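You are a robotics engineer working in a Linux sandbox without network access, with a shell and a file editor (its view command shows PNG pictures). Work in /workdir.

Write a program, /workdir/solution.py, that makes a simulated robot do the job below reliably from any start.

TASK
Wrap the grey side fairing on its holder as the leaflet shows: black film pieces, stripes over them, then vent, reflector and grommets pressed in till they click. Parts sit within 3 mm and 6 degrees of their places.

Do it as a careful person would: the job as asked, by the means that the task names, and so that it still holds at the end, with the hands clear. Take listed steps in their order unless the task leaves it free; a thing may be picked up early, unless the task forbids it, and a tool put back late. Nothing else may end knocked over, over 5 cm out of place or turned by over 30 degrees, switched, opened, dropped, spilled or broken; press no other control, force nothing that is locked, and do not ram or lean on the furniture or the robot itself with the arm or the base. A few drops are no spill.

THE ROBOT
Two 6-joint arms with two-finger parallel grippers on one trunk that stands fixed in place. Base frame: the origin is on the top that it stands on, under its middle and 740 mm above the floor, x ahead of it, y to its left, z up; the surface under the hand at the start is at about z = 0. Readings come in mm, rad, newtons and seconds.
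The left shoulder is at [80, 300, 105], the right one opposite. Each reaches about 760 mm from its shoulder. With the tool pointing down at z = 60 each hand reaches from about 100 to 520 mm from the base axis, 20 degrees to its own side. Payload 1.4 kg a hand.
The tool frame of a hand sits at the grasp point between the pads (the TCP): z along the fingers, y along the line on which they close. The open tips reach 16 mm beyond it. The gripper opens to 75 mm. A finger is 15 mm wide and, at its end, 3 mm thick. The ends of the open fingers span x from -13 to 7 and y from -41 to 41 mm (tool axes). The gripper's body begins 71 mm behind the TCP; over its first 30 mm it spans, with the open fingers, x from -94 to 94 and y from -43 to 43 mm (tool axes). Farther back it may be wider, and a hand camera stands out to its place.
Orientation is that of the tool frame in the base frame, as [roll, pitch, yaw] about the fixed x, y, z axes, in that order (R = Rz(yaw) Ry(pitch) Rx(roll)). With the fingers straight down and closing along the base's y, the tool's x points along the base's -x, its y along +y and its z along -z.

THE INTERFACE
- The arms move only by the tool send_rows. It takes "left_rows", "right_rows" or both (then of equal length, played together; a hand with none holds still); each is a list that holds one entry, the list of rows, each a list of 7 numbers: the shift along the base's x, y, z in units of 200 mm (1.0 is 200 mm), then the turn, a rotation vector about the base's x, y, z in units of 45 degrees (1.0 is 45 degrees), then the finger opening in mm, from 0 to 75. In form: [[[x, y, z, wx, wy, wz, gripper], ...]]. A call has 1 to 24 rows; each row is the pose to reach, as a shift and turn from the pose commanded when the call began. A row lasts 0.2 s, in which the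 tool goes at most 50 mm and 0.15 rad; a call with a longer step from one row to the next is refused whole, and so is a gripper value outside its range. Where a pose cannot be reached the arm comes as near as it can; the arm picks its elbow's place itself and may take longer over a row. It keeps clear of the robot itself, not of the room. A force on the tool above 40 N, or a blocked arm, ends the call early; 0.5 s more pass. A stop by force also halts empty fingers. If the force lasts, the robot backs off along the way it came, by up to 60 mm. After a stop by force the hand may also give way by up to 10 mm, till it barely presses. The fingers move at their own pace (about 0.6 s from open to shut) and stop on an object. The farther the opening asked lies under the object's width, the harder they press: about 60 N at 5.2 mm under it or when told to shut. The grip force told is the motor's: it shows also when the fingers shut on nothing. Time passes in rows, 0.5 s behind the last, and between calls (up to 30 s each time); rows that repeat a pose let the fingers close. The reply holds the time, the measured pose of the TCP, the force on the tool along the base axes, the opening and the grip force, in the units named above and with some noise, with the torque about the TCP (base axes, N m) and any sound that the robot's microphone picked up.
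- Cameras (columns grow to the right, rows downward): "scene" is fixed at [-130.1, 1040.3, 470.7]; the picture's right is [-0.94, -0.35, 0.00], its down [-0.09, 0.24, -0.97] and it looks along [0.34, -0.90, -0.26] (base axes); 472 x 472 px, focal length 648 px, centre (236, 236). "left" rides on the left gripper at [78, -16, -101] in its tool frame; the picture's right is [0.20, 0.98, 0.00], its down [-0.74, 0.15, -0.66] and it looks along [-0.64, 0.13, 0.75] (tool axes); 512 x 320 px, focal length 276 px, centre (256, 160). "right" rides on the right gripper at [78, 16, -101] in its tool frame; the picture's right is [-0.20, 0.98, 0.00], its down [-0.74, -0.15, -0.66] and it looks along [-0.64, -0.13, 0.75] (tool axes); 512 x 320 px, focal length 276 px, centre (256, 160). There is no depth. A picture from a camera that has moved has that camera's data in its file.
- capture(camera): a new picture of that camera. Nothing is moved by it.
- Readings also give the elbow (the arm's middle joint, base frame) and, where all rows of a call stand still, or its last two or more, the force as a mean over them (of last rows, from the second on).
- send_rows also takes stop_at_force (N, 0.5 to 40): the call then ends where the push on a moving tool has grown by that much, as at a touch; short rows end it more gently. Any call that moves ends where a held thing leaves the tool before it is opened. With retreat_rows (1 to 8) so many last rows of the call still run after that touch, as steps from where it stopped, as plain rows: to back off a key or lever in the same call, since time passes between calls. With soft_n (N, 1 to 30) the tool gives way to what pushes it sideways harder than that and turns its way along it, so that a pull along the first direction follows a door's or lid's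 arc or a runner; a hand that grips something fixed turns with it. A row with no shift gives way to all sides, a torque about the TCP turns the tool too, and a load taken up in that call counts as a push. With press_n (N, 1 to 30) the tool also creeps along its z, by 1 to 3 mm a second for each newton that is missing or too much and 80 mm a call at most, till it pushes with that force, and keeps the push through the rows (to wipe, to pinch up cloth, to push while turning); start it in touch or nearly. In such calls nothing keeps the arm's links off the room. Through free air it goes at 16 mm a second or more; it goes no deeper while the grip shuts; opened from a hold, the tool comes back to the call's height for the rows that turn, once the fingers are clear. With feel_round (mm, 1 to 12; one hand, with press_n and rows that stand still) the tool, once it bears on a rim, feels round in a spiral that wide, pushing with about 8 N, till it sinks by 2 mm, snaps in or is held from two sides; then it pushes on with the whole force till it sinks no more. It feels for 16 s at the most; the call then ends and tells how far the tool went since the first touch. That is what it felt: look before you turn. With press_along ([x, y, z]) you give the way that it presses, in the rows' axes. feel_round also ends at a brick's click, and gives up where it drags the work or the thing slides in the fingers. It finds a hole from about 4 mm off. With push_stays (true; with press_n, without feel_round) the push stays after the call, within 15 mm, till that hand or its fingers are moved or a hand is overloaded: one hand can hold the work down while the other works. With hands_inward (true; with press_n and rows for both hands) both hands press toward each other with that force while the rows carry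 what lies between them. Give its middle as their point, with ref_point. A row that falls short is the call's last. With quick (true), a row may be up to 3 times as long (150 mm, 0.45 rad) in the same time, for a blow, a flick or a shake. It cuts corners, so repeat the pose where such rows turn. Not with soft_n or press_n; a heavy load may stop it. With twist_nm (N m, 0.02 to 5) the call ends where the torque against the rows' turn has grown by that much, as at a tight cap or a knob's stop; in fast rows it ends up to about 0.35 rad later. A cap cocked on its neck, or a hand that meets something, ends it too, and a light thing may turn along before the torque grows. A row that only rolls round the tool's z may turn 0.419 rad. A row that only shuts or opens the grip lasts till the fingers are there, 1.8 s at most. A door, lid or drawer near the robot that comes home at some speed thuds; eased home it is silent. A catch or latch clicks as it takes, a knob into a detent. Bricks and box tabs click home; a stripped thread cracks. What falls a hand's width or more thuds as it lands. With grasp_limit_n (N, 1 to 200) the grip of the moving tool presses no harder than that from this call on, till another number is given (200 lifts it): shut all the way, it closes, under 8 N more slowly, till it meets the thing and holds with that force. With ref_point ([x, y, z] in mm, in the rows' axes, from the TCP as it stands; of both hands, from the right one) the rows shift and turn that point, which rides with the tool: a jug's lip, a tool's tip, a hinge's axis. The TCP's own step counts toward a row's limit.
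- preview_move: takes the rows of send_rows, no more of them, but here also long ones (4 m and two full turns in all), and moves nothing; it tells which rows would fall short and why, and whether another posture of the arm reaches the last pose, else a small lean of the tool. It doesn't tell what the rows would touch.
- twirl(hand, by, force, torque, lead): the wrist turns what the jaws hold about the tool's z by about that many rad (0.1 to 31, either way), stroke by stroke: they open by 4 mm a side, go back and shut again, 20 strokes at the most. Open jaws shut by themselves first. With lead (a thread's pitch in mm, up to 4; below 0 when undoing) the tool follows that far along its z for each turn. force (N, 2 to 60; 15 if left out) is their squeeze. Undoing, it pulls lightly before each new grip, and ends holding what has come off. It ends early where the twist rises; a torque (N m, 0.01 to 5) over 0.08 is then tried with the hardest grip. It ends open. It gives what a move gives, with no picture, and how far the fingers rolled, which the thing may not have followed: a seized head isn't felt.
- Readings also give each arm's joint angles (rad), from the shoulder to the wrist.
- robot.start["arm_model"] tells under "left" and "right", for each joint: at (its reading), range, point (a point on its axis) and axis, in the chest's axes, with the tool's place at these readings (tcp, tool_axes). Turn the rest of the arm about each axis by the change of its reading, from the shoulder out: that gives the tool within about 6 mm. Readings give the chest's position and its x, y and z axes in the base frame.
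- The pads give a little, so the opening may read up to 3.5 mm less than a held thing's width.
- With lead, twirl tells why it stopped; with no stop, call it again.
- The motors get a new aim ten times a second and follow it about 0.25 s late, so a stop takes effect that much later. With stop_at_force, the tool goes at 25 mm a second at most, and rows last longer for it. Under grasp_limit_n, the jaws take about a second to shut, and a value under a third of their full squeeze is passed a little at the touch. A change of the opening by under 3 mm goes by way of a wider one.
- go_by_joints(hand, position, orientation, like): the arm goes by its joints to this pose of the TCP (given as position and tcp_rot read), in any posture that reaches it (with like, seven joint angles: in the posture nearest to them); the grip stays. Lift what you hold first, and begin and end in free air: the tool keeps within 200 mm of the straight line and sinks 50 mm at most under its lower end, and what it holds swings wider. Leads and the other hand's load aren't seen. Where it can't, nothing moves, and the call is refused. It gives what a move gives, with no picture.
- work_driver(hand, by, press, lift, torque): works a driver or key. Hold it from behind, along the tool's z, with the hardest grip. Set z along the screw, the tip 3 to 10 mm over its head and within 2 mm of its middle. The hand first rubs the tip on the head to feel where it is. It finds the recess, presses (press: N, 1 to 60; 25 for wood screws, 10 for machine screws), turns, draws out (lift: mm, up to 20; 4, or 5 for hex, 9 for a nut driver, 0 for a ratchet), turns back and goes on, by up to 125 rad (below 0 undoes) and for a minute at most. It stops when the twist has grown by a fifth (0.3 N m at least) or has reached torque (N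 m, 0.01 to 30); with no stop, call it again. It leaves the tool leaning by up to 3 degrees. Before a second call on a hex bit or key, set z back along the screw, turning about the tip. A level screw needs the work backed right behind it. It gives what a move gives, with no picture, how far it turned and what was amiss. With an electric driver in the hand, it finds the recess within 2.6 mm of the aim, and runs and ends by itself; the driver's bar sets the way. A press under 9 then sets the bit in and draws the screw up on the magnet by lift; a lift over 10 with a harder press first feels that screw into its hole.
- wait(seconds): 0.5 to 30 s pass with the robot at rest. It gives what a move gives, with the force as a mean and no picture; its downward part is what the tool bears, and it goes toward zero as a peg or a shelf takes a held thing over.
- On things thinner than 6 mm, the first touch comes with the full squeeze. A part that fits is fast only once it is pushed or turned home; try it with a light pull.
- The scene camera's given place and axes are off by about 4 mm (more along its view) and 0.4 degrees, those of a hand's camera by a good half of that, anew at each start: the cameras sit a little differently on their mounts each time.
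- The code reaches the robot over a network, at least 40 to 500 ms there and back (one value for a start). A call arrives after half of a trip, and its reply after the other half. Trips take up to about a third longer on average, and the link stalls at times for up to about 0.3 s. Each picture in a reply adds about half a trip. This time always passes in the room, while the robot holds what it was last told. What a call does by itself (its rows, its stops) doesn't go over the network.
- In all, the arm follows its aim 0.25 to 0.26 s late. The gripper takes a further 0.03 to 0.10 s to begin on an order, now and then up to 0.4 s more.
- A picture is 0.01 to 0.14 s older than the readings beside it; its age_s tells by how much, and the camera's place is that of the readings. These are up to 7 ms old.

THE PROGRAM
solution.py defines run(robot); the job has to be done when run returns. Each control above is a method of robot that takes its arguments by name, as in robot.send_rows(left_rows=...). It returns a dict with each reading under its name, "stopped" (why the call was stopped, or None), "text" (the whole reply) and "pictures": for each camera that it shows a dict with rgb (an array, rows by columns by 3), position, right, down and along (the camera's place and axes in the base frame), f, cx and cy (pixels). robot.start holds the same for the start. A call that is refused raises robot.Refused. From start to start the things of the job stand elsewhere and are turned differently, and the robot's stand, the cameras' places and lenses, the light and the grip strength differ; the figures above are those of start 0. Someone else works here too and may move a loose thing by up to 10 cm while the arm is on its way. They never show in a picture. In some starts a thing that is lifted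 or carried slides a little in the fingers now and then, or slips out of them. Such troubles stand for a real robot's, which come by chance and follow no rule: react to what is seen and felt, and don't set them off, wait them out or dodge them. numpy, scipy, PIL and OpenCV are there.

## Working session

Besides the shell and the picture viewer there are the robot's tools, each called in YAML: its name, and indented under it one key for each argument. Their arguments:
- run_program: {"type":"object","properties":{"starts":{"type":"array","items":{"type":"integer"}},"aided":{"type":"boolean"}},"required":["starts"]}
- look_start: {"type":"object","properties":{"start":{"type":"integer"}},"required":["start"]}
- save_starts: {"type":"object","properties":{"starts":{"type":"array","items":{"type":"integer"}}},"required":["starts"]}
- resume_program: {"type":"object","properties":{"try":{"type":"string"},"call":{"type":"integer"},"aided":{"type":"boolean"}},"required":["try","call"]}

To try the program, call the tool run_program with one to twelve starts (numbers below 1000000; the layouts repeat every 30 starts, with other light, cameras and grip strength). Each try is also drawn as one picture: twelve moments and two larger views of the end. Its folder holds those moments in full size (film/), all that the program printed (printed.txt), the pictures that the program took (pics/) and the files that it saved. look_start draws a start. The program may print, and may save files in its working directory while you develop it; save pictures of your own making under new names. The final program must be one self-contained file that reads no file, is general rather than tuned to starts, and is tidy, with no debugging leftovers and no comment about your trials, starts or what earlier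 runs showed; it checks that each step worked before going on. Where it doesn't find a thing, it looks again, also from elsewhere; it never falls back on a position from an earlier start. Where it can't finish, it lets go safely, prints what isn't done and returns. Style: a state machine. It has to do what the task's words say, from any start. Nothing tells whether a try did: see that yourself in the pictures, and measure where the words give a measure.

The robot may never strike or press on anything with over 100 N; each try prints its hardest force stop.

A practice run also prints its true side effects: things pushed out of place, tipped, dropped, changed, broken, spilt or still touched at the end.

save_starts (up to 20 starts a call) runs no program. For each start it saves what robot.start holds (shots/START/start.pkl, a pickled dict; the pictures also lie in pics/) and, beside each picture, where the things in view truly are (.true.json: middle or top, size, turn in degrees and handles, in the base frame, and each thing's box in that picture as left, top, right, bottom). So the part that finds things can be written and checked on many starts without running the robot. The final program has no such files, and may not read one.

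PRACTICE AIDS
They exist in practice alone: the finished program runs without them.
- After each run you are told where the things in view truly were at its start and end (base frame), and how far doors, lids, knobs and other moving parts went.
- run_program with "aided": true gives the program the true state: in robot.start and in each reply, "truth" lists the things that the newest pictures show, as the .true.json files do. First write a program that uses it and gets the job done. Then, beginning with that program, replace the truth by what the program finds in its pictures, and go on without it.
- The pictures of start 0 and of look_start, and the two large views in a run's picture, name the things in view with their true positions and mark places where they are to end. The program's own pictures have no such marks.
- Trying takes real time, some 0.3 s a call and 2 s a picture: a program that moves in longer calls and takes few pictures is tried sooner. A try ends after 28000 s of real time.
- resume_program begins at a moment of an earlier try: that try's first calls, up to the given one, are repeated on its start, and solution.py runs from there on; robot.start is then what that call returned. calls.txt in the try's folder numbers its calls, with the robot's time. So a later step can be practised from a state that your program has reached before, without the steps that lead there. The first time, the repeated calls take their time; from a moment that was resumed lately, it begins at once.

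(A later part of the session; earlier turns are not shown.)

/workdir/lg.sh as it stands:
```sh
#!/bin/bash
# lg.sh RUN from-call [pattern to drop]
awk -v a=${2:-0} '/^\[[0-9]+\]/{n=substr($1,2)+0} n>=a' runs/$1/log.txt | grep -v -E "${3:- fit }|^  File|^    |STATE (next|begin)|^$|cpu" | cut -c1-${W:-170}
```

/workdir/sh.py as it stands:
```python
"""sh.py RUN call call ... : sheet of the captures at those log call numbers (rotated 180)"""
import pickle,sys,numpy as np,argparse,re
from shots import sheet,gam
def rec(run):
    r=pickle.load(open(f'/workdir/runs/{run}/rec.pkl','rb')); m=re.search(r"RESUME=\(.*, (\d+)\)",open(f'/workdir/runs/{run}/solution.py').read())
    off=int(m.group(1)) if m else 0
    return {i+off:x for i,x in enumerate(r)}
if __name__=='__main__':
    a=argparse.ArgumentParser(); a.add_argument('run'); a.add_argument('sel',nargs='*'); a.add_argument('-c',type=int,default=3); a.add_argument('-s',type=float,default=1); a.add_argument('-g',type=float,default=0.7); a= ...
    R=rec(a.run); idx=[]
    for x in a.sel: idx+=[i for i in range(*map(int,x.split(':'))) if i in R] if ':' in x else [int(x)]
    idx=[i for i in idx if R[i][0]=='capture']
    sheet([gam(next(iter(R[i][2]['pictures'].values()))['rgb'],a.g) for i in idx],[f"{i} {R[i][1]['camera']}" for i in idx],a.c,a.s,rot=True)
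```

run_program:
  starts: [3,5,9,21,30,37,42,48,61,67,70,82]

```text
start 3: the program ran to its end; ended at 134 s after 63 calls; force stops 0; side effects: none; picture: runs/034_start3/film.png
truly, at the start (base frame, mm): long black film piece middle [434.0, -257.0, 70.0], turned 180.0 degrees; teal vinyl stripe middle [402.0, -413.0, 70.0], turned 180.0 degrees; tapered black film piece middle [429.0, 196.0, 70.0], turned 0.0 degrees; red vinyl stripe middle [391.0, 354.0, 70.0], turned 0.0 degrees; pointed black film piece middle [390.0, 277.0, 70.0], turned 0.0 degrees; short black film piece middle [380.0, -337.0, 70.0], turned 180.0 degrees; black vent grille middle [193.0, 224.0, 10.0], turned 10.0 degrees; orange reflector middle [343.0, 241.0, 10.0], turned 175.0 degrees; rubber grommet middle [345.0, 146.0, 9.0], turned 39.0 degrees; rubber grommet middle [547.0, 66.0, 9.0], turned -1.0 degrees; rubber grommet middle [481.0, -183.0, 16.0], turned -51.0 degrees; liner block middle [459.0, 270.0, 35.0], turned -90.0 degrees; liner block middle [459.0, -330.0, 35.0], turned -90.0 degrees; orange felt squeegee middle [237.0, -358.0, 5.0], turned -59.0 degrees; stepped side panel middle [394.0, -520.0, 64.0], turned -90.0 degrees; grey side fairing middle [318.0, -41.0, 27.0], turned -90.0 degrees
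truly, at the end (base frame, mm): long black film piece middle [434.0, -256.0, 70.0], turned -180.0 degrees; teal vinyl stripe middle [402.0, -413.0, 70.0], turned -180.0 degrees; tapered black film piece middle [429.0, 196.0, 70.0], turned 0.0 degrees; red vinyl stripe middle [391.0, 354.0, 70.0], turned 0.0 degrees; pointed black film piece middle [390.0, 277.0, 70.0], turned 0.0 degrees; short black film piece middle [381.0, -337.0, 70.0], turned -180.0 degrees; black vent grille middle [193.0, 224.0, 10.0], turned 10.0 degrees; orange reflector middle [343.0, 241.0, 10.0], turned 175.0 degrees; rubber grommet middle [345.0, 146.0, 9.0], turned 39.0 degrees; rubber grommet middle [547.0, 66.0, 9.0], turned -1.0 degrees; rubber grommet middle [481.0, -183.0, 16.0], turned -51.0 degrees; liner block middle [459.0, -329.0, 35.0], turned -90.0 degrees; orange felt squeegee middle [237.0, -358.0, 5.0], turned -59.0 degrees; grey side fairing middle [318.0, -41.0, 27.0], turned -90.0 degrees; liner block middle [459.0, 270.0, 35.0], turned -90.0 degrees; stepped side panel middle [394.0, -520.0, 64.0], turned -90.0 degrees
DEV CRASH

start 5: the program ran to its end; ended at 364 s after 227 calls; force stops 1, the hardest at 40 N; side effects: none; picture: runs/034_start5/film.png
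truly, at the start (base frame, mm): long black film piece middle [414.0, -321.0, 70.0], turned 179.0 degrees; teal vinyl stripe middle [378.0, -477.0, 70.0], turned 179.0 degrees; tapered black film piece middle [398.0, 191.0, 70.0], turned 11.0 degrees; red vinyl stripe middle [330.0, 342.0, 70.0], turned 11.0 degrees; pointed black film piece middle [344.0, 268.0, 70.0], turned 11.0 degrees; short black film piece middle [359.0, -400.0, 70.0], turned 179.0 degrees; black vent grille middle [475.0, 15.0, 19.0], turned -90.0 degrees; orange reflector middle [421.0, 109.0, 10.0], turned -58.0 degrees; rubber grommet middle [540.0, 35.0, 9.0], turned 143.0 degrees; rubber grommet middle [427.0, 19.0, 9.0], turned 96.0 degrees; rubber grommet middle [390.0, -252.0, 9.0], turned 103.0 degrees; liner block middle [413.0, 273.0, 35.0], turned -79.0 degrees; liner block middle [437.0, -394.0, 35.0], turned -91.0 degrees; orange felt squeegee middle [212.0, -309.0, 5.0], turned -84.0 degrees; grey side fairing middle [318.0, -91.0, 27.0], turned -90.0 degrees; fittings board middle [475.0, -80.0, 8.0], turned -90.0 degrees
truly, at the end (base frame, mm): long black film piece middle [279.0, -77.0, 34.0], turned -89.0 degrees; teal vinyl stripe middle [284.0, -81.0, 37.0], turned -90.0 degrees; tapered black film piece middle [398.0, 191.0, 70.0], turned 11.0 degrees; red vinyl stripe middle [330.0, 342.0, 70.0], turned 11.0 degrees; pointed black film piece middle [344.0, 268.0, 70.0], turned 11.0 degrees; short black film piece middle [359.0, -400.0, 70.0], turned 179.0 degrees; black vent grille middle [475.0, 15.0, 19.0], turned -90.0 degrees; orange reflector middle [421.0, 109.0, 10.0], turned -58.0 degrees; rubber grommet middle [540.0, 35.0, 9.0], turned 143.0 degrees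; rubber grommet middle [427.0, 19.0, 9.0], turned 96.0 degrees; rubber grommet middle [390.0, -252.0, 9.0], turned 103.0 degrees; liner block middle [437.0, -394.0, 35.0], turned -91.0 degrees; liner block middle [413.0, 273.0, 35.0], turned -79.0 degrees; orange felt squeegee middle [212.0, -309.0, 5.0], turned -84.0 degrees; stepped side panel middle [394.0, -570.0, 64.0], turned -90.0 degrees; stepped side panel middle [394.0, -615.0, 64.0], turned -90.0 degrees

start 9: the program ran to its end; ended at 343 s after 227 calls; force stops 0; side effects: none; picture: runs/034_start9/film.png
truly, at the start (base frame, mm): long black film piece middle [429.0, -144.0, 70.0], turned 176.0 degrees; teal vinyl stripe middle [386.0, -298.0, 70.0], turned 176.0 degrees; tapered black film piece middle [403.0, 302.0, 70.0], turned 32.0 degrees; pointed black film piece middle [331.0, 358.0, 70.0], turned 32.0 degrees; short black film piece middle [371.0, -221.0, 70.0], turned 176.0 degrees; black vent grille middle [540.0, 67.0, 10.0], turned 95.0 degrees; orange reflector middle [427.0, 137.0, 10.0], turned 176.0 degrees; rubber grommet middle [534.0, -70.0, 9.0], turned 76.0 degrees; rubber grommet middle [425.0, 20.0, 9.0], turned -143.0 degrees; rubber grommet middle [315.0, -187.0, 9.0], turned -143.0 degrees; liner block middle [392.0, 385.0, 35.0], turned -58.0 degrees; liner block middle [448.0, -218.0, 35.0], turned -94.0 degrees; stepped side panel middle [394.0, -420.0, 64.0], turned -90.0 degrees; stepped side panel middle [394.0, -465.0, 64.0], turned -90.0 degrees; slotted rack middle [385.0, -465.0, 9.0], turned -90.0 degrees; teal header sign middle [385.0, -510.0, 40.0], turned 0.0 degrees
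truly, at the end (base frame, mm): long black film piece middle [290.0, 75.0, 38.0], turned -92.0 degrees; teal vinyl stripe middle [291.0, 68.0, 39.0], turned -89.0 degrees; tapered black film piece middle [403.0, 302.0, 70.0], turned 32.0 degrees; red vinyl stripe middle [290.0, 421.0, 70.0], turned 32.0 degrees; pointed black film piece middle [331.0, 358.0, 70.0], turned 32.0 degrees; short black film piece middle [374.0, -220.0, 70.0], turned 176.0 degrees; black vent grille middle [540.0, 67.0, 10.0], turned 95.0 degrees; orange reflector middle [427.0, 137.0, 10.0], turned 176.0 degrees; rubber grommet middle [534.0, -70.0, 9.0], turned 76.0 degrees; rubber grommet middle [425.0, 20.0, 9.0], turned -143.0 degrees; rubber grommet middle [315.0, -187.0, 9.0], turned -143.0 degrees; stepped side panel middle [394.0, -420.0, 64.0], turned -90.0 degrees; liner block middle [392.0, 385.0, 35.0], turned -58.0 degrees; stepped side panel middle [394.0, -465.0, 64.0], turned -90.0 degrees; teal header sign middle [385.0, -510.0, 40.0], turned 0.0 degrees; slotted rack middle [385.0, -465.0, 9.0], turned -90.0 degrees

start 21: the program ran to its end; ended at 424 s after 242 calls; force stops 0; side effects: none; picture: runs/034_start21/film.png
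truly, at the start (base frame, mm): long black film piece middle [426.0, -327.0, 70.0], turned -177.0 degrees; teal vinyl stripe middle [401.0, -485.0, 70.0], turned -177.0 degrees; tapered black film piece middle [406.0, 197.0, 70.0], turned 32.0 degrees; red vinyl stripe middle [292.0, 314.0, 70.0], turned 32.0 degrees; pointed black film piece middle [333.0, 252.0, 70.0], turned 32.0 degrees; short black film piece middle [376.0, -410.0, 70.0], turned -177.0 degrees; black vent grille middle [475.0, 15.0, 19.0], turned -90.0 degrees; orange reflector middle [435.0, -135.0, 10.0], turned 35.0 degrees; rubber grommet middle [540.0, -255.0, 9.0], turned 16.0 degrees; rubber grommet middle [218.0, -362.0, 18.0], turned -104.0 degrees; rubber grommet middle [536.0, -126.0, 9.0], turned -61.0 degrees; liner block middle [394.0, 279.0, 35.0], turned -58.0 degrees; orange felt squeegee middle [183.0, -357.0, 5.0], turned -52.0 degrees; stepped side panel middle [394.0, -570.0, 64.0], turned -90.0 degrees; slotted rack middle [385.0, -615.0, 9.0], turned -90.0 degrees; stepped side panel middle [394.0, -615.0, 64.0], turned -90.0 degrees
truly, at the end (base frame, mm): long black film piece middle [264.0, -153.0, 24.0], turned 107.0 degrees; teal vinyl stripe middle [292.0, -81.0, 39.0], turned -101.0 degrees; tapered black film piece middle [406.0, 197.0, 70.0], turned 32.0 degrees; red vinyl stripe middle [292.0, 314.0, 70.0], turned 32.0 degrees; pointed black film piece middle [333.0, 252.0, 70.0], turned 32.0 degrees; short black film piece middle [376.0, -410.0, 70.0], turned -177.0 degrees; black vent grille middle [475.0, 15.0, 19.0], turned -90.0 degrees; orange reflector middle [435.0, -135.0, 10.0], turned 35.0 degrees; rubber grommet middle [540.0, -255.0, 9.0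], turned 16.0 degrees; rubber grommet middle [218.0, -362.0, 18.0], turned -104.0 degrees; rubber grommet middle [536.0, -126.0, 9.0], turned -61.0 degrees; liner block middle [394.0, 279.0, 35.0], turned -58.0 degrees; liner block middle [455.0, -399.0, 35.0], turned -87.0 degrees; stepped side panel middle [394.0, -570.0, 64.0], turned -90.0 degrees; orange felt squeegee middle [183.0, -357.0, 5.0], turned -52.0 degrees; stepped side panel middle [394.0, -615.0, 64.0], turned -90.0 degrees

start 30: the program ran to its end; ended at 111 s after 63 calls; force stops 0; side effects: none; picture: runs/034_start30/film.png
truly, at the start (base frame, mm): long black film piece middle [366.0, -440.0, 70.0], turned -175.0 degrees; teal vinyl stripe middle [350.0, -600.0, 70.0], turned -175.0 degrees; tapered black film piece middle [260.0, 109.0, 70.0], turned -12.0 degrees; pointed black film piece middle [242.0, 194.0, 70.0], turned -12.0 degrees; short black film piece middle [321.0, -525.0, 70.0], turned -175.0 degrees; black vent grille middle [477.0, -164.0, 10.0], turned -94.0 degrees; orange reflector middle [436.0, -359.0, 10.0], turned -151.0 degrees; rubber grommet middle [488.0, -302.0, 9.0], turned -144.0 degrees; rubber grommet middle [378.0, -189.0, 9.0], turned 175.0 degrees; rubber grommet middle [444.0, 72.0, 9.0], turned 175.0 degrees; liner block middle [305.0, 174.0, 35.0], turned -102.0 degrees; orange felt squeegee middle [95.0, -416.0, 5.0], turned -88.0 degrees; liner block middle [399.0, -511.0, 35.0], turned -85.0 degrees; stepped side panel middle [344.0, -670.0, 64.0], turned -90.0 degrees; stepped side panel middle [344.0, -715.0, 64.0], turned -90.0 degrees; slotted rack middle [335.0, -715.0, 9.0], turned -90.0 degrees
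truly, at the end (base frame, mm): long black film piece middle [366.0, -440.0, 70.0], turned -175.0 degrees; teal vinyl stripe middle [350.0, -600.0, 70.0], turned -175.0 degrees; tapered black film piece middle [260.0, 109.0, 70.0], turned -12.0 degrees; pointed black film piece middle [242.0, 194.0, 70.0], turned -12.0 degrees; short black film piece middle [321.0, -525.0, 70.0], turned -175.0 degrees; black vent grille middle [477.0, -164.0, 10.0], turned -94.0 degrees; orange reflector middle [436.0, -359.0, 10.0], turned -151.0 degrees; rubber grommet middle [488.0, -302.0, 9.0], turned -144.0 degrees; rubber grommet middle [378.0, -189.0, 9.0], turned 175.0 degrees; rubber grommet middle [444.0, 72.0, 9.0], turned 175.0 degrees; liner block middle [305.0, 174.0, 35.0], turned -102.0 degrees; liner block middle [399.0, -511.0, 35.0], turned -85.0 degrees; grey side fairing middle [268.0, -191.0, 27.0], turned -90.0 degrees; fittings board middle [425.0, -180.0, 8.0], turned -90.0 degrees; orange felt squeegee middle [95.0, -416.0, 5.0], turned -88.0 degrees; stepped side panel middle [344.0, -670.0, 64.0], turned -90.0 degrees
DEV CRASH

start 37: the program ran to its end; ended at 337 s after 220 calls; force stops 0; side effects: none; picture: runs/034_start37/film.png
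truly, at the start (base frame, mm): long black film piece middle [424.0, -469.0, 70.0], turned -178.0 degrees; teal vinyl stripe middle [399.0, -628.0, 70.0], turned -178.0 degrees; tapered black film piece middle [409.0, 34.0, 70.0], turned -8.0 degrees; red vinyl stripe middle [395.0, 196.0, 70.0], turned -8.0 degrees; pointed black film piece middle [385.0, 118.0, 70.0], turned -8.0 degrees; short black film piece middle [374.0, -552.0, 70.0], turned -178.0 degrees; rubber grommet middle [324.0, -55.0, 9.0], turned -87.0 degrees; rubber grommet middle [236.0, -619.0, 9.0], turned -32.0 degrees; rubber grommet middle [535.0, -220.0, 9.0], turned 40.0 degrees; orange felt squeegee middle [146.0, -462.0, 5.0], turned -124.0 degrees; liner block middle [450.0, 102.0, 35.0], turned -98.0 degrees; cross screwdriver middle [300.0, 478.0, 15.0], turned 0.0 degrees; liner block middle [452.0, -542.0, 35.0], turned -88.0 degrees; stepped side panel middle [394.0, -720.0, 64.0], turned -90.0 degrees; slotted rack middle [385.0, -765.0, 9.0], turned -90.0 degrees; smoked windscreen middle [405.0, 605.0, 28.0], turned -90.0 degrees
truly, at the end (base frame, mm): long black film piece middle [424.0, -469.0, 70.0], turned -178.0 degrees; teal vinyl stripe middle [399.0, -628.0, 70.0], turned -178.0 degrees; tapered black film piece middle [359.0, -238.0, 34.0], turned -90.0 degrees; red vinyl stripe middle [356.0, -238.0, 36.0], turned -97.0 degrees; pointed black film piece middle [388.0, 118.0, 70.0], turned -9.0 degrees; short black film piece middle [374.0, -552.0, 70.0], turned -178.0 degrees; black vent grille middle [204.0, -28.0, 10.0], turned -113.0 degrees; orange reflector middle [541.0, -348.0, 10.0], turned 128.0 degrees; rubber grommet middle [324.0, -55.0, 9.0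], turned -87.0 degrees; rubber grommet middle [236.0, -619.0, 9.0], turned -32.0 degrees; rubber grommet middle [535.0, -220.0, 9.0], turned 40.0 degrees; grey side fairing middle [317.0, -240.0, 27.0], turned -90.0 degrees; cross screwdriver middle [300.0, 478.0, 15.0], turned 0.0 degrees; liner block middle [452.0, -542.0, 35.0], turned -88.0 degrees; orange felt squeegee middle [146.0, -462.0, 5.0], turned -124.0 degrees; fittings board middle [475.0, -230.0, 8.0], turned -90.0 degrees

start 42: the program ran to its end; ended at 433 s after 221 calls; force stops 0; side effects: none; picture: runs/034_start42/film.png
truly, at the start (base frame, mm): long black film piece middle [408.0, -221.0, 70.0], turned -176.0 degrees; teal vinyl stripe middle [388.0, -380.0, 70.0], turned -176.0 degrees; tapered black film piece middle [398.0, 288.0, 70.0], turned -6.0 degrees; red vinyl stripe middle [377.0, 449.0, 70.0], turned -6.0 degrees; pointed black film piece middle [370.0, 371.0, 70.0], turned -6.0 degrees; short black film piece middle [361.0, -305.0, 70.0], turned -176.0 degrees; black vent grille middle [475.0, 115.0, 19.0], turned -90.0 degrees; orange reflector middle [339.0, 200.0, 10.0], turned 82.0 degrees; rubber grommet middle [535.0, 185.0, 9.0], turned -27.0 degrees; rubber grommet middle [412.0, 188.0, 9.0], turned -45.0 degrees; rubber grommet middle [542.0, 67.0, 9.0], turned 131.0 degrees; liner block middle [439.0, -292.0, 35.0], turned -86.0 degrees; liner block middle [436.0, 358.0, 35.0], turned -96.0 degrees; stepped side panel middle [394.0, -470.0, 64.0], turned -90.0 degrees; stepped side panel middle [394.0, -515.0, 64.0], turned -90.0 degrees; slotted rack middle [385.0, -515.0, 9.0], turned -90.0 degrees
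truly, at the end (base frame, mm): long black film piece middle [408.0, -221.0, 70.0], turned -176.0 degrees; teal vinyl stripe middle [388.0, -380.0, 70.0], turned -176.0 degrees; tapered black film piece middle [356.0, 10.0, 35.0], turned -90.0 degrees; red vinyl stripe middle [351.0, 10.0, 38.0], turned -91.0 degrees; pointed black film piece middle [376.0, 370.0, 70.0], turned -6.0 degrees; short black film piece middle [361.0, -305.0, 70.0], turned -176.0 degrees; black vent grille middle [475.0, 115.0, 19.0], turned -90.0 degrees; orange reflector middle [339.0, 200.0, 10.0], turned 82.0 degrees; rubber grommet middle [535.0, 185.0, 9.0], turned -27.0 degrees; rubber grommet middle [412.0, 188.0, 9.0], turned -45.0 degrees; rubber grommet middle [542.0, 67.0, 9.0], turned 131.0 degrees; stepped side panel middle [394.0, -470.0, 64.0], turned -90.0 degrees; liner block middle [442.0, 357.0, 35.0], turned -96.0 degrees; stepped side panel middle [394.0, -515.0, 64.0], turned -90.0 degrees; liner block middle [439.0, -292.0, 35.0], turned -86.0 degrees; slotted rack middle [385.0, -515.0, 9.0], turned -90.0 degrees

start 48: the program ran to its end; ended at 228 s after 134 calls; force stops 1, the hardest at 40 N; side effects: wp back is still touched; picture: runs/034_start48/film.png
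truly, at the start (base frame, mm): long black film piece middle [419.0, -296.0, 70.0], turned 174.0 degrees; teal vinyl stripe middle [370.0, -449.0, 70.0], turned 174.0 degrees; tapered black film piece middle [438.0, 168.0, 70.0], turned 11.0 degrees; red vinyl stripe middle [371.0, 319.0, 70.0], turned 11.0 degrees; pointed black film piece middle [385.0, 245.0, 70.0], turned 11.0 degrees; short black film piece middle [359.0, -372.0, 70.0], turned 174.0 degrees; black vent grille middle [223.0, 210.0, 10.0], turned 51.0 degrees; orange reflector middle [537.0, -11.0, 10.0], turned 139.0 degrees; rubber grommet middle [430.0, -25.0, 9.0], turned 89.0 degrees; rubber grommet middle [421.0, -230.0, 9.0], turned 24.0 degrees; rubber grommet middle [536.0, -216.0, 9.0], turned -112.0 degrees; liner block middle [454.0, 250.0, 35.0], turned -79.0 degrees; liner block middle [436.0, -371.0, 35.0], turned -96.0 degrees; orange felt squeegee middle [231.0, -269.0, 5.0], turned -112.0 degrees; stepped side panel middle [394.0, -520.0, 64.0], turned -90.0 degrees; stepped side panel middle [394.0, -565.0, 64.0], turned -90.0 degrees
truly, at the end (base frame, mm): long black film piece middle [419.0, -296.0, 70.0], turned 174.0 degrees; teal vinyl stripe middle [370.0, -449.0, 70.0], turned 174.0 degrees; tapered black film piece middle [356.0, -39.0, 35.0], turned -90.0 degrees; red vinyl stripe middle [372.0, 319.0, 70.0], turned 11.0 degrees; pointed black film piece middle [385.0, 245.0, 70.0], turned 11.0 degrees; short black film piece middle [359.0, -372.0, 70.0], turned 174.0 degrees; black vent grille middle [223.0, 210.0, 10.0], turned 51.0 degrees; orange reflector middle [537.0, -11.0, 10.0], turned 139.0 degrees; rubber grommet middle [430.0, -25.0, 9.0], turned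 89.0 degrees; rubber grommet middle [421.0, -230.0, 9.0], turned 24.0 degrees; rubber grommet middle [536.0, -216.0, 9.0], turned -112.0 degrees; grey side fairing middle [317.0, -41.0, 27.0], turned -90.0 degrees; fittings board middle [475.0, -30.0, 8.0], turned -90.0 degrees; liner block middle [455.0, 250.0, 35.0], turned -79.0 degrees; side fairing leaflet middle [669.0, -30.0, 133.0], turned -90.0 degrees; orange felt squeegee middle [231.0, -269.0, 5.0], turned -112.0 degrees
DEV CRASH

start 61: the program ran to its end; ended at 390 s after 238 calls; force stops 0; side effects: wp tail is still touched; picture: runs/034_start61/film.png
truly, at the start (base frame, mm): long black film piece middle [424.0, -187.0, 70.0], turned -177.0 degrees; teal vinyl stripe middle [401.0, -346.0, 70.0], turned -177.0 degrees; tapered black film piece middle [387.0, 330.0, 70.0], turned -18.0 degrees; red vinyl stripe middle [400.0, 491.0, 70.0], turned -18.0 degrees; pointed black film piece middle [380.0, 416.0, 70.0], turned -18.0 degrees; short black film piece middle [375.0, -270.0, 70.0], turned -177.0 degrees; black vent grille middle [536.0, 139.0, 10.0], turned 104.0 degrees; orange reflector middle [250.0, -118.0, 10.0], turned -18.0 degrees; rubber grommet middle [237.0, -228.0, 13.0], turned 106.0 degrees; rubber grommet middle [536.0, -78.0, 9.0], turned -60.0 degrees; liner block middle [453.0, -259.0, 35.0], turned -87.0 degrees; liner block middle [439.0, 390.0, 35.0], turned -108.0 degrees; stepped side panel middle [394.0, -420.0, 64.0], turned -90.0 degrees; stepped side panel middle [394.0, -465.0, 64.0], turned -90.0 degrees; orange felt squeegee middle [244.0, -243.0, 5.0], turned -82.0 degrees; slotted rack middle [385.0, -465.0, 9.0], turned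 -90.0 degrees
truly, at the end (base frame, mm): long black film piece middle [424.0, -187.0, 70.0], turned -177.0 degrees; teal vinyl stripe middle [402.0, -346.0, 70.0], turned -177.0 degrees; tapered black film piece middle [388.0, 330.0, 70.0], turned -18.0 degrees; red vinyl stripe middle [402.0, 491.0, 70.0], turned -18.0 degrees; pointed black film piece middle [315.0, 155.0, 34.0], turned -90.0 degrees; short black film piece middle [335.0, -380.0, 202.0], turned 18.0 degrees; black vent grille middle [536.0, 139.0, 10.0], turned 104.0 degrees; orange reflector middle [250.0, -118.0, 10.0], turned -18.0 degrees; rubber grommet middle [329.0, -137.0, 9.0], turned -169.0 degrees; rubber grommet middle [536.0, -78.0, 9.0], turned -60.0 degrees; stepped side panel middle [394.0, -420.0, 64.0], turned -90.0 degrees; stepped side panel middle [394.0, -465.0, 64.0], turned -90.0 degrees; liner block middle [440.0, 390.0, 35.0], turned -108.0 degrees; teal header sign middle [385.0, -510.0, 40.0], turned 0.0 degrees; slotted rack middle [385.0, -465.0, 9.0], turned -90.0 degrees; liner block middle [454.0, -259.0, 35.0], turned -87.0 degrees

start 67: the program ran to its end; ended at 313 s after 219 calls; force stops 1, the hardest at 47 N; side effects: wp tail is still touched; picture: runs/034_start67/film.png
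truly, at the start (base frame, mm): long black film piece middle [424.0, -469.0, 70.0], turned -178.0 degrees; teal vinyl stripe middle [399.0, -628.0, 70.0], turned -178.0 degrees; tapered black film piece middle [409.0, 34.0, 70.0], turned -8.0 degrees; red vinyl stripe middle [395.0, 196.0, 70.0], turned -8.0 degrees; short black film piece middle [374.0, -552.0, 70.0], turned -178.0 degrees; black vent grille middle [204.0, -28.0, 10.0], turned -113.0 degrees; orange reflector middle [541.0, -348.0, 10.0], turned 128.0 degrees; rubber grommet middle [324.0, -55.0, 9.0], turned -87.0 degrees; rubber grommet middle [236.0, -619.0, 9.0], turned -32.0 degrees; rubber grommet middle [535.0, -220.0, 9.0], turned 40.0 degrees; orange felt squeegee middle [146.0, -462.0, 5.0], turned -124.0 degrees; liner block middle [450.0, 102.0, 35.0], turned -98.0 degrees; cross screwdriver middle [300.0, 478.0, 15.0], turned 0.0 degrees; liner block middle [452.0, -542.0, 35.0], turned -88.0 degrees; stepped side panel middle [394.0, -720.0, 64.0], turned -90.0 degrees; slotted rack middle [385.0, -765.0, 9.0], turned -90.0 degrees
truly, at the end (base frame, mm): long black film piece middle [426.0, -469.0, 70.0], turned -178.0 degrees; teal vinyl stripe middle [400.0, -628.0, 70.0], turned -178.0 degrees; red vinyl stripe middle [396.0, 195.0, 70.0], turned -9.0 degrees; pointed black film piece middle [315.0, -141.0, 37.0], turned -90.0 degrees; short black film piece middle [318.0, -296.0, 68.0], turned -8.0 degrees; black vent grille middle [204.0, -28.0, 10.0], turned -113.0 degrees; orange reflector middle [541.0, -348.0, 10.0], turned 128.0 degrees; rubber grommet middle [324.0, -55.0, 9.0], turned -87.0 degrees; rubber grommet middle [535.0, -220.0, 9.0], turned 40.0 degrees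; grey side fairing middle [318.0, -240.0, 27.0], turned -90.0 degrees; fittings board middle [475.0, -230.0, 8.0], turned -90.0 degrees; orange felt squeegee middle [146.0, -462.0, 5.0], turned -124.0 degrees; liner block middle [454.0, -542.0, 35.0], turned -88.0 degrees; side fairing leaflet middle [669.0, -230.0, 133.0], turned -90.0 degrees; liner block middle [451.0, 102.0, 35.0], turned -99.0 degrees; stepped side panel middle [394.0, -720.0, 64.0], turned -90.0 degrees
DEV CRASH

start 70: the program ran to its end; ended at 71 s after 40 calls; force stops 0; side effects: none; picture: runs/034_start70/film.png
truly, at the start (base frame, mm): long black film piece middle [417.0, -307.0, 70.0], turned 178.0 degrees; teal vinyl stripe middle [379.0, -462.0, 70.0], turned 178.0 degrees; tapered black film piece middle [411.0, 183.0, 70.0], turned 3.0 degrees; red vinyl stripe middle [366.0, 342.0, 70.0], turned 3.0 degrees; pointed black film piece middle [368.0, 265.0, 70.0], turned 3.0 degrees; short black film piece middle [361.0, -385.0, 70.0], turned 178.0 degrees; black vent grille middle [471.0, 17.0, 19.0], turned -88.0 degrees; orange reflector middle [310.0, -297.0, 10.0], turned -82.0 degrees; rubber grommet middle [284.0, 161.0, 9.0], turned 66.0 degrees; rubber grommet middle [349.0, 90.0, 9.0], turned 14.0 degrees; rubber grommet middle [543.0, -177.0, 9.0], turned -139.0 degrees; liner block middle [438.0, 261.0, 35.0], turned -87.0 degrees; liner block middle [439.0, -380.0, 35.0], turned -92.0 degrees; orange felt squeegee middle [215.0, -329.0, 5.0], turned -99.0 degrees; grey side fairing middle [318.0, -91.0, 27.0], turned -90.0 degrees; fittings board middle [475.0, -78.0, 8.0], turned -88.0 degrees
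truly, at the end (base frame, mm): long black film piece middle [417.0, -307.0, 70.0], turned 178.0 degrees; teal vinyl stripe middle [379.0, -462.0, 70.0], turned 178.0 degrees; tapered black film piece middle [411.0, 183.0, 70.0], turned 3.0 degrees; red vinyl stripe middle [366.0, 342.0, 70.0], turned 3.0 degrees; pointed black film piece middle [368.0, 265.0, 70.0], turned 3.0 degrees; short black film piece middle [361.0, -385.0, 70.0], turned 178.0 degrees; black vent grille middle [471.0, 17.0, 19.0], turned -88.0 degrees; orange reflector middle [310.0, -297.0, 10.0], turned -82.0 degrees; rubber grommet middle [284.0, 161.0, 9.0], turned 66.0 degrees; rubber grommet middle [349.0, 90.0, 9.0], turned 14.0 degrees; rubber grommet middle [543.0, -177.0, 9.0], turned -139.0 degrees; grey side fairing middle [318.0, -91.0, 27.0], turned -90.0 degrees; liner block middle [438.0, 261.0, 35.0], turned -87.0 degrees; orange felt squeegee middle [215.0, -329.0, 5.0], turned -99.0 degrees; fittings board middle [475.0, -78.0, 8.0], turned -88.0 degrees; liner block middle [439.0, -380.0, 35.0], turned -92.0 degrees
DEV CRASH

start 82: the program ran to its end; ended at 401 s after 244 calls; force stops 1, the hardest at 40 N; side effects: wp tail is still touched; picture: runs/034_start82/film.png
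truly, at the start (base frame, mm): long black film piece middle [434.0, -307.0, 70.0], turned 180.0 degrees; teal vinyl stripe middle [402.0, -464.0, 70.0], turned -180.0 degrees; tapered black film piece middle [336.0, 217.0, 70.0], turned -7.0 degrees; red vinyl stripe middle [319.0, 378.0, 70.0], turned -7.0 degrees; pointed black film piece middle [310.0, 300.0, 70.0], turned -7.0 degrees; short black film piece middle [380.0, -388.0, 70.0], turned -180.0 degrees; orange reflector middle [519.0, -229.0, 10.0], turned -58.0 degrees; rubber grommet middle [506.0, 98.0, 9.0], turned 27.0 degrees; rubber grommet middle [531.0, -129.0, 9.0], turned 6.0 degrees; rubber grommet middle [248.0, -284.0, 9.0], turned 144.0 degrees; liner block middle [375.0, 286.0, 35.0], turned -97.0 degrees; liner block middle [459.0, -380.0, 35.0], turned -90.0 degrees; orange felt squeegee middle [284.0, -369.0, 5.0], turned -91.0 degrees; grey side fairing middle [318.0, -91.0, 27.0], turned -90.0 degrees; fittings board middle [475.0, -80.0, 8.0], turned -90.0 degrees; stepped side panel middle [394.0, -570.0, 64.0], turned -90.0 degrees
truly, at the end (base frame, mm): long black film piece middle [437.0, -308.0, 70.0], turned 180.0 degrees; teal vinyl stripe middle [405.0, -464.0, 70.0], turned 180.0 degrees; tapered black film piece middle [339.0, 216.0, 70.0], turned -7.0 degrees; red vinyl stripe middle [321.0, 377.0, 70.0], turned -7.0 degrees; pointed black film piece middle [311.0, -182.0, 31.0], turned -71.0 degrees; short black film piece middle [334.0, -383.0, 200.0], turned -4.0 degrees; black vent grille middle [211.0, 133.0, 10.0], turned 8.0 degrees; orange reflector middle [519.0, -229.0, 10.0], turned -58.0 degrees; rubber grommet middle [531.0, -129.0, 9.0], turned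 6.0 degrees; rubber grommet middle [248.0, -284.0, 9.0], turned 144.0 degrees; liner block middle [378.0, 285.0, 35.0], turned -97.0 degrees; orange felt squeegee middle [284.0, -369.0, 5.0], turned -91.0 degrees; liner block middle [462.0, -380.0, 35.0], turned -90.0 degrees; stepped side panel middle [394.0, -570.0, 64.0], turned -90.0 degrees; stepped side panel middle [394.0, -615.0, 64.0], turned -90.0 degrees; slotted rack middle [385.0, -615.0, 9.0], turned -90.0 degrees
```

```bash
cd /workdir; for n in 3 30 70 48 ; do echo == $n; W=230 ./lg.sh 034_start$n 30 " fit |SHOT" | tail -12; done; for n in 5 21 61 67 82; do echo == $n; W=200 ./lg.sh 034_start$n 45 " fit |SHOT|STATE" ; done
```

```text
== 3
[52] STATE approach long film t 111.7
[52] plan long film edge 1 pitch [35. 35. 35. 35. 35. 35. 35. 35.] roll [0. 0. 0. 0. 0. 0. 0. 0.] skew 0 side 1
[54] STATE peel long film t 117.2
[63] Traceback (most recent call last):
<run_path>.Trouble: the long film does not come off its liner
== 30
[52] STATE approach tapered film t 92.0
[52] plan tapered film edge 1 pitch [70. 65. 50. 40. 35. 35. 35. 35.] roll [0. 0. 0. 0. 0. 0. 0. 0.] skew 0 side 1
[54] STATE peel tapered film t 98.5
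[63] Traceback (most recent call last):
<run_path>.Trouble: the tapered film is still on its liner
== 70
[40] Traceback (most recent call last):
<run_path>.Trouble: the right arm finds no place to wait
== 48
[52] STATE approach tapered film t 102.9
[52] plan tapered film edge 1 pitch [35. 35. 35. 35. 35. 35. 35. 35.] roll [0. 0. 0. 0. 0. 0. 0. 0.] skew 20 side 1
[54] STATE peel tapered film t 108.2
[64] lags [1, 1, 1, 1, 1]
[64] STATE carry tapered film t 122.3
[65] STATE land tapered film t 127.5
[68] view [126.9  -61.11 187.58]
[128] measure True [ 3.46 -1.16 -0.37] misfit 3.86 holder [-21.75  -9.27  28.84] lag [ 0.07 -0.33  1.22]
[128] STATE smooth tapered film t 204.8
[134]   ! send_rows ['right_rows'] stopped in row 10 (right hand): the force on the tool passed its limit at 40 N (the readings are from after the stop); the commanded pose is now the measured one
[134] Traceback (most recent call last):
<run_path>.Trouble: the tapered film was not pressed down
== 5
[49] plan long film edge 1 pitch [35. 35. 35. 35. 35. 35. 35. 35.] roll [0. 0. 0. 0. 0. 0. 0. 0.] skew 0 side 1
[55]   ! send_rows ['right_rows'] stopped in row 1 (right hand): the force on the tool passed its limit at 40 N (the readings are from after the stop); the commanded pose is now the measured one
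[61] lags [0, 1, 0, 3, 2]
[66] view [110.76  25.05 204.96]
[130] measure True [4.18 2.27 1.08] misfit 5.63 holder [-22.96  -1.23  31.76] lag [ 0.01 -0.11  0.61]
[137] dab left 15 off [ 2.34  0.27 -1.42] lean 0 force [-1.8 -1.5  6.5]
[140] measure True [4.13 2.47 1.27] misfit 5.91 holder [-234.21 -116.49  146.26] lag [0. 0. 0.]
[141] plan teal stripe edge 1 pitch [35. 40. 35. 35. 35. 35. 35. 35.] roll [0. 0. 0. 0. 0. 0. 0. 0.] skew 0 side 1
[154] lags [1, 0, 1, 0, 1]
[158] view [ 99.07  27.   195.21]
[218] measure True [-0.48  5.38 -0.19] misfit 5.57 holder [-22.64  -0.05  32.22] lag [ 0.05 -0.09  0.12]
[223] dab left 5 off [ 2.93 -1.6  -0.74] lean 0 force [-1.5 -0.7  6. ]
[226] measure True [-0.37  5.39 -0.22] misfit 5.60 holder [-264.94 -107.71  146.48] lag [-0.54  0.31  0.58]
== 21
[50] plan long film edge 1 pitch [35. 35. 35. 35. 35. 35. 35. 35.] roll [0. 0. 0. 0. 0. 0. 0. 0.] skew 0 side 1
[62] lags [7, 2, 1, 2, 2]
[67] view [112.05  25.76 204.79]
[131] measure False [ 0. -0.  0.] misfit 0.00 holder [-23.43  -0.03  32.92] lag [0. 0. 0.]
[133] measure False [ 0. -0.  0.] misfit 0.00 holder [-23.43  -0.06  33.01] lag [0. 0. 0.]
[135] measure False [ 0. -0.  0.] misfit 0.00 holder [-23.53  -0.19  33.08] lag [0. 0. 0.]
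[137] measure False [ 0. -0.  0.] misfit 0.00 holder [-23.52  -0.35  33.12] lag [0. 0. 0.]
[137] not seen
[144] dab left 15 off [ 4.28 -9.87 -0.79] lean 15 force [-2.1  1.6  5.7]
[147] measure False [ 0. -0.  0.] misfit 0.00 holder [-236.43 -123.39  143.52] lag [ 0.17  0.82 -0.1 ]
[149] measure False [ 0. -0.  0.] misfit 0.00 holder [-236.43 -123.39  143.52] lag [ 0.17  0.82 -0.1 ]
[151] measure False [ 0. -0.  0.] misfit 0.00 holder [-236.44 -123.67  143.74] lag [0.13 0.61 0.16]
[153] measure False [ 0. -0.  0.] misfit 0.00 holder [-236.43 -123.64  143.84] lag [ 0.2   1.02 -0.13]
[153] not seen
[154] plan teal stripe edge 1 pitch [35. 35. 35. 35. 35. 35. 40. 40.] roll [0. 0. 0. 0. 0. 0. 0. 0.] skew -20 side 1
[167] lags [2, 1, 1, 0, 3]
[171] view [ 98.73  25.5  195.69]
[231] measure False [-0.  0.  0.] misfit 0.00 holder [-17.96  10.17  35.09] lag [-0.51 -0.23 -0.21]
[233] measure True [ -0.41  -3.42 -11.93] misfit 14.09 holder [-17.96  10.17  35.09] lag [-0.51 -0.23 -0.21]
[238] dab left 5 off [ 3.2  -2.89 -0.3 ] lean 0 force [-0.3 -3.   9.9]
[241] measure True [ -0.23  -3.14 -11.95] misfit 13.83 holder [-271.94 -114.18  143.65] lag [0.01 0.75 0.01]
== 61
[53] plan pointed film edge 1 pitch [35. 35. 35. 35. 40. 45. 50. 50.] roll [0. 0. 0. 0. 0. 0. 0. 0.] skew 0 side -1
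[65] lags [0, 3, 1, 2, 1]
[69] view [103.87 -23.6  189.35]
[129] measure True [ 1.23 -0.5  -0.28] misfit 1.51 holder [-14.73   1.46  41.12] lag [-0.44 -0.64 -0.24]
[135] dab right 9 off [5.34 0.16 0.17] lean 30 force [-0.5 -0.6  4.9]
[138] measure True [-1.01  0.76 -0.69] misfit 1.62 holder [-159.3     5.92  221.42] lag [-0.95 -0.26  0.23]
[138] plan short film edge 1 pitch [35. 35. 35. 35. 40. 50. 50. 50.] roll [0. 0. 0. 0. 0. 0. 0. 0.] skew -10 side 1
[153] lags [0, 1, 0, 0, 1]
[157] view [102.72  25.61 186.22]
[217] measure False [ 0. -0. -0.] misfit 0.00 holder [-13.58   4.87  39.07] lag [-0.46 -0.77  0.98]
[219] measure False [ 0. -0. -0.] misfit 0.00 holder [-13.46   4.77  39.14] lag [-0.48 -0.82  1.06]
[221] measure False [ 0. -0. -0.] misfit 0.00 holder [-13.42   4.65  39.25] lag [-0.62 -0.58  0.76]
[223] measure False [ 0. -0. -0.] misfit 0.00 holder [-13.36   4.55  39.44] lag [-0.53 -0.71  0.79]
[223] not seen
[228] dab left 8 off [4.79 0.7  0.83] lean 15 force [-1.   0.1  7. ]
[231] measure False [ 0. -0. -0.] misfit 0.00 holder [-289.14  -26.93  267.41] lag [-0.22  0.2   0.35]
[233] measure False [ 0. -0. -0.] misfit 0.00 holder [-289.21  -26.93  267.53] lag [-0.27  0.3   0.26]
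[235] measure False [ 0. -0. -0.] misfit 0.00 holder [-289.16  -26.93  267.73] lag [-0.3   0.47 -0.02]
[237] measure False [ 0. -0. -0.] misfit 0.00 holder [-289.11  -26.93  267.92] lag [-0.34  0.64 -0.31]
[237] not seen
== 67
[48] plan pointed film edge 1 pitch [35. 35. 35. 35. 35. 40. 45. 45.] roll [0. 0. 0. 0. 0. 0. 0. 0.] skew 10 side 1
[59] lags [0, 0, 1, 1, 2]
[63] view [103.02 -25.39 189.3 ]
[123] measure True [-2.89  0.17 -0.87] misfit 3.44 holder [-18.08  -5.52  36.67] lag [-0.33 -0.17 -0.34]
[129] dab right 9 off [4.76 2.29 8.9 ] lean 0 force [ 2.8  1.8 10.2]
[132] measure True [-2.9   0.19 -0.83] misfit 3.42 holder [-445.41   13.48  285.92] lag [ 0.16 -0.05  0.12]
[132] plan short film edge 1 pitch [35. 35. 35. 35. 35. 40. 45. 45.] roll [0. 0. 0. 0. 0. 0. 0. 0.] skew -30 side 1
[144] lags [10, 0, 0, 1, 1]
[148] view [108.61  59.42 177.62]
[208] measure False [ 0. -0. -0.] misfit 0.00 holder [-15.24  15.06  35.84] lag [-0.28  0.25 -0.46]
[210] measure False [ 0. -0. -0.] misfit 0.00 holder [-15.21  15.06  35.93] lag [-0.25  0.29 -0.53]
[212] measure False [ 0. -0. -0.] misfit 0.00 holder [-15.3   14.96  35.96] lag [-0.17  0.36 -0.51]
[214] measure False [ 0. -0. -0.] misfit 0.00 holder [-15.4   14.97  35.99] lag [-0.16  0.33 -0.44]
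[214] not seen
[219]   ! send_rows ['right_rows'] stopped in row 2 (right hand): the force on the tool passed its limit at 47 N (the readings are from after the stop); the commanded pose is now the measured one
[219] Traceback (most recent call last):
<run_path>.Trouble: the short film was not pressed down
== 82
[49] plan pointed film edge 1 pitch [35. 35. 35. 35. 35. 40. 40. 45.] roll [0. 0. 0. 0. 0. 0. 0. 0.] skew 0 side -1
[61] lags [3, 1, 1, 1, 2]
[65] view [101.94 -28.78 189.22]
[125] measure False [0. 0. 0.] misfit 0.00 holder [-17.86   0.3   37.01] lag [-0.07 -0.16  0.2 ]
[127] measure False [0. 0. 0.] misfit 0.00 holder [-17.75   0.31  37.08] lag [-0.14 -0.19  0.16]
[129] measure False [0. 0. 0.] misfit 0.00 holder [-17.82   0.4   37.2 ] lag [-0.13 -0.24  0.05]
[131] measure False [0. 0. 0.] misfit 0.00 holder [-17.77   0.5   37.4 ] lag [-0.18 -0.31 -0.11]
[131] not seen
[137] dab right 9 off [ 7.95 -1.77 -4.13] lean 15 force [0.1 1.7 4.2]
[140] measure False [0. 0. 0.] misfit 0.00 holder [-307.76   13.37  256.28] lag [-0.02 -0.92 -0.6 ]
[142] measure False [0. 0. 0.] misfit 0.00 holder [-307.55   13.47  256.34] lag [ 0.07 -0.94 -0.73]
[144] measure False [0. 0. 0.] misfit 0.00 holder [-307.72   13.37  256.48] lag [-0.06 -0.92 -0.8 ]
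[146] measure False [0. 0. 0.] misfit 0.00 holder [-307.73   13.37  256.59] lag [-0.05 -0.94 -0.89]
[146] not seen
[146] plan short film edge 1 pitch [35. 35. 35. 35. 35. 35. 40. 40.] roll [0. 0. 0. 0. 0. 0. 0. 0.] skew -20 side 1
[151]   ! send_rows ['right_rows'] stopped in row 1 (right hand): the force on the tool passed its limit at 40 N (the readings are from after the stop); the commanded pose is now the measured one
[158] lags [5, 2, 2, 1, 1]
[162] view [ 98.01  25.63 185.2 ]
[222] measure False [ 0. -0. -0.] misfit 0.00 holder [-18.09   9.89  32.9 ] lag [-0.51  0.26  0.24]
[224] measure False [ 0. -0. -0.] misfit 0.00 holder [-18.07   9.89  32.99] lag [-0.53  0.25  0.2 ]
[226] measure False [ 0. -0. -0.] misfit 0.00 holder [-18.16   9.79  33.02] lag [-0.42  0.35  0.17]
[228] measure False [ 0. -0. -0.] misfit 0.00 holder [-18.23   9.69  33.14] lag [-0.37  0.41  0.03]
[228] not seen
[234] dab left 8 off [ 1.26 -4.91  5.09] lean 30 force [-1.  -1.7  7.4]
[237] measure False [ 0. -0. -0.] misfit 0.00 holder [-143.    -30.47  226.68] lag [-0.07 -0.    0.03]
[239] measure False [ 0. -0. -0.] misfit 0.00 holder [-143.    -30.47  226.68] lag [-0.07 -0.    0.03]
[241] measure False [ 0. -0. -0.] misfit 0.00 holder [-142.9   -30.47  226.65] lag [-0.08 -0.    0.04]
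[243] measure False [ 0. -0. -0.] misfit 0.00 holder [-143.    -30.37  226.68] lag [-0.06 -0.    0.03]
[243] not seen
```

```bash
cd /workdir && grep SHOT runs/034_start5/log.txt | head -27 | cut -c1-120; python3 sh.py 034_start5 66 68 72 76 80 82 88 92 96 100 102 124 126 128 130 140 -c 4 -s 0.9
```

```text
[68] SHOT long A 0.7 0.611 110.1 holder [ 53.25  -0.24 110.1 ] lag [0.41 0.25 0.04]
[70] SHOT long A 0.6 0.611 99.1 holder [43.11  0.49 98.27] lag [ 0.46  0.88 -0.82]
[72] SHOT long A 0.5 0.611 88.1 holder [35.62  0.96 86.9 ] lag [0.68 0.3  0.02]
[74] SHOT long A 0.4 0.611 77.1 holder [30.1   0.74 76.72] lag [ 0.84  0.24 -0.36]
[76] SHOT long A 0.3 0.611 66.0 holder [22.73  0.94 64.89] lag [ 0.4  -0.06  0.11]
[78] SHOT long A 0.2 0.611 55.0 holder [17.32  0.83 55.13] lag [ 0.52  0.42 -0.91]
[80] SHOT long A 0.1 0.611 44.0 holder [11.6   0.94 43.36] lag [ 0.26  0.35 -0.78]
[82] SHOT long A 0 0.611 33.0 holder [ 8.01  1.25 32.16] lag [0.24 0.37 0.03]
[88] SHOT long B 0.7 0.611 110.1 holder [ 52.42   2.37 109.42] lag [-0.52  1.24 -0.23]
[90] SHOT long B 0.6 0.611 99.1 holder [43.21 -2.54 98.05] lag [ 0.07 -0.44  0.63]
[92] SHOT long B 0.5 0.611 88.1 holder [35.89  3.09 86.51] lag [ 0.05  0.17 -0.18]
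[94] SHOT long B 0.4 0.611 77.1 holder [30.56 -2.38 76.14] lag [ 0.16 -0.77  0.03]
[96] SHOT long B 0.3 0.611 66.0 holder [22.95 -0.28 65.5 ] lag [-0.14  1.45 -0.77]
[98] SHOT long B 0.2 0.611 55.0 holder [17.47 -1.73 54.6 ] lag [ 0.09 -0.66 -0.03]
[100] SHOT long B 0.1 0.611 44.0 holder [12.07  0.51 43.5 ] lag [ 0.16  1.23 -0.11]
[102] SHOT long B 0 0.611 33.0 holder [ 7.5  -1.3  32.63] lag [ 0.18 -1.76  0.13]
[108] SHOT long C 0.7 0.611 110.1 holder [ 52.78  -1.12 109.66] lag [-0.78  2.29 -1.1 ]
[110] SHOT long C 0.6 0.611 99.1 holder [43.4  -0.42 99.16] lag [-0.29  1.05 -0.64]
[112] SHOT long C 0.5 0.611 88.1 holder [36.65 -0.83 87.72] lag [-0.25  0.53 -0.36]
[114] SHOT long C 0.4 0.611 77.1 holder [30.68 -1.43 76.84] lag [-0.03  0.17 -0.01]
[116] SHOT long C 0.3 0.611 66.0 holder [23.46 -1.23 65.76] lag [-0.29  0.92 -0.69]
[118] SHOT long C 0.2 0.611 55.0 holder [18.39 -1.07 54.6 ] lag [-0.15  0.48 -0.09]
[120] SHOT long C 0.1 0.611 44.0 holder [12.95 -0.9  43.31] lag [-0.39  1.38 -0.25]
[122] SHOT long C 0 0.611 33.0 holder [ 8.35 -0.62 32.8 ] lag [-0.29  1.23 -0.76]
[124] SHOT long L None 0.611 9.7 holder [ 3.34 -0.25 10.05] lag [-0.71  1.53 -0.63]
[126] SHOT long O None 0.611 9.7 holder [ 2.97 -0.41  9.87] lag [-0.6   1.87 -0.43]
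[128] SHOT long R None 0.611 9.7 holder [-22.96  -1.1   31.7 ] lag [ 0.02 -0.03  0.6 ]
```

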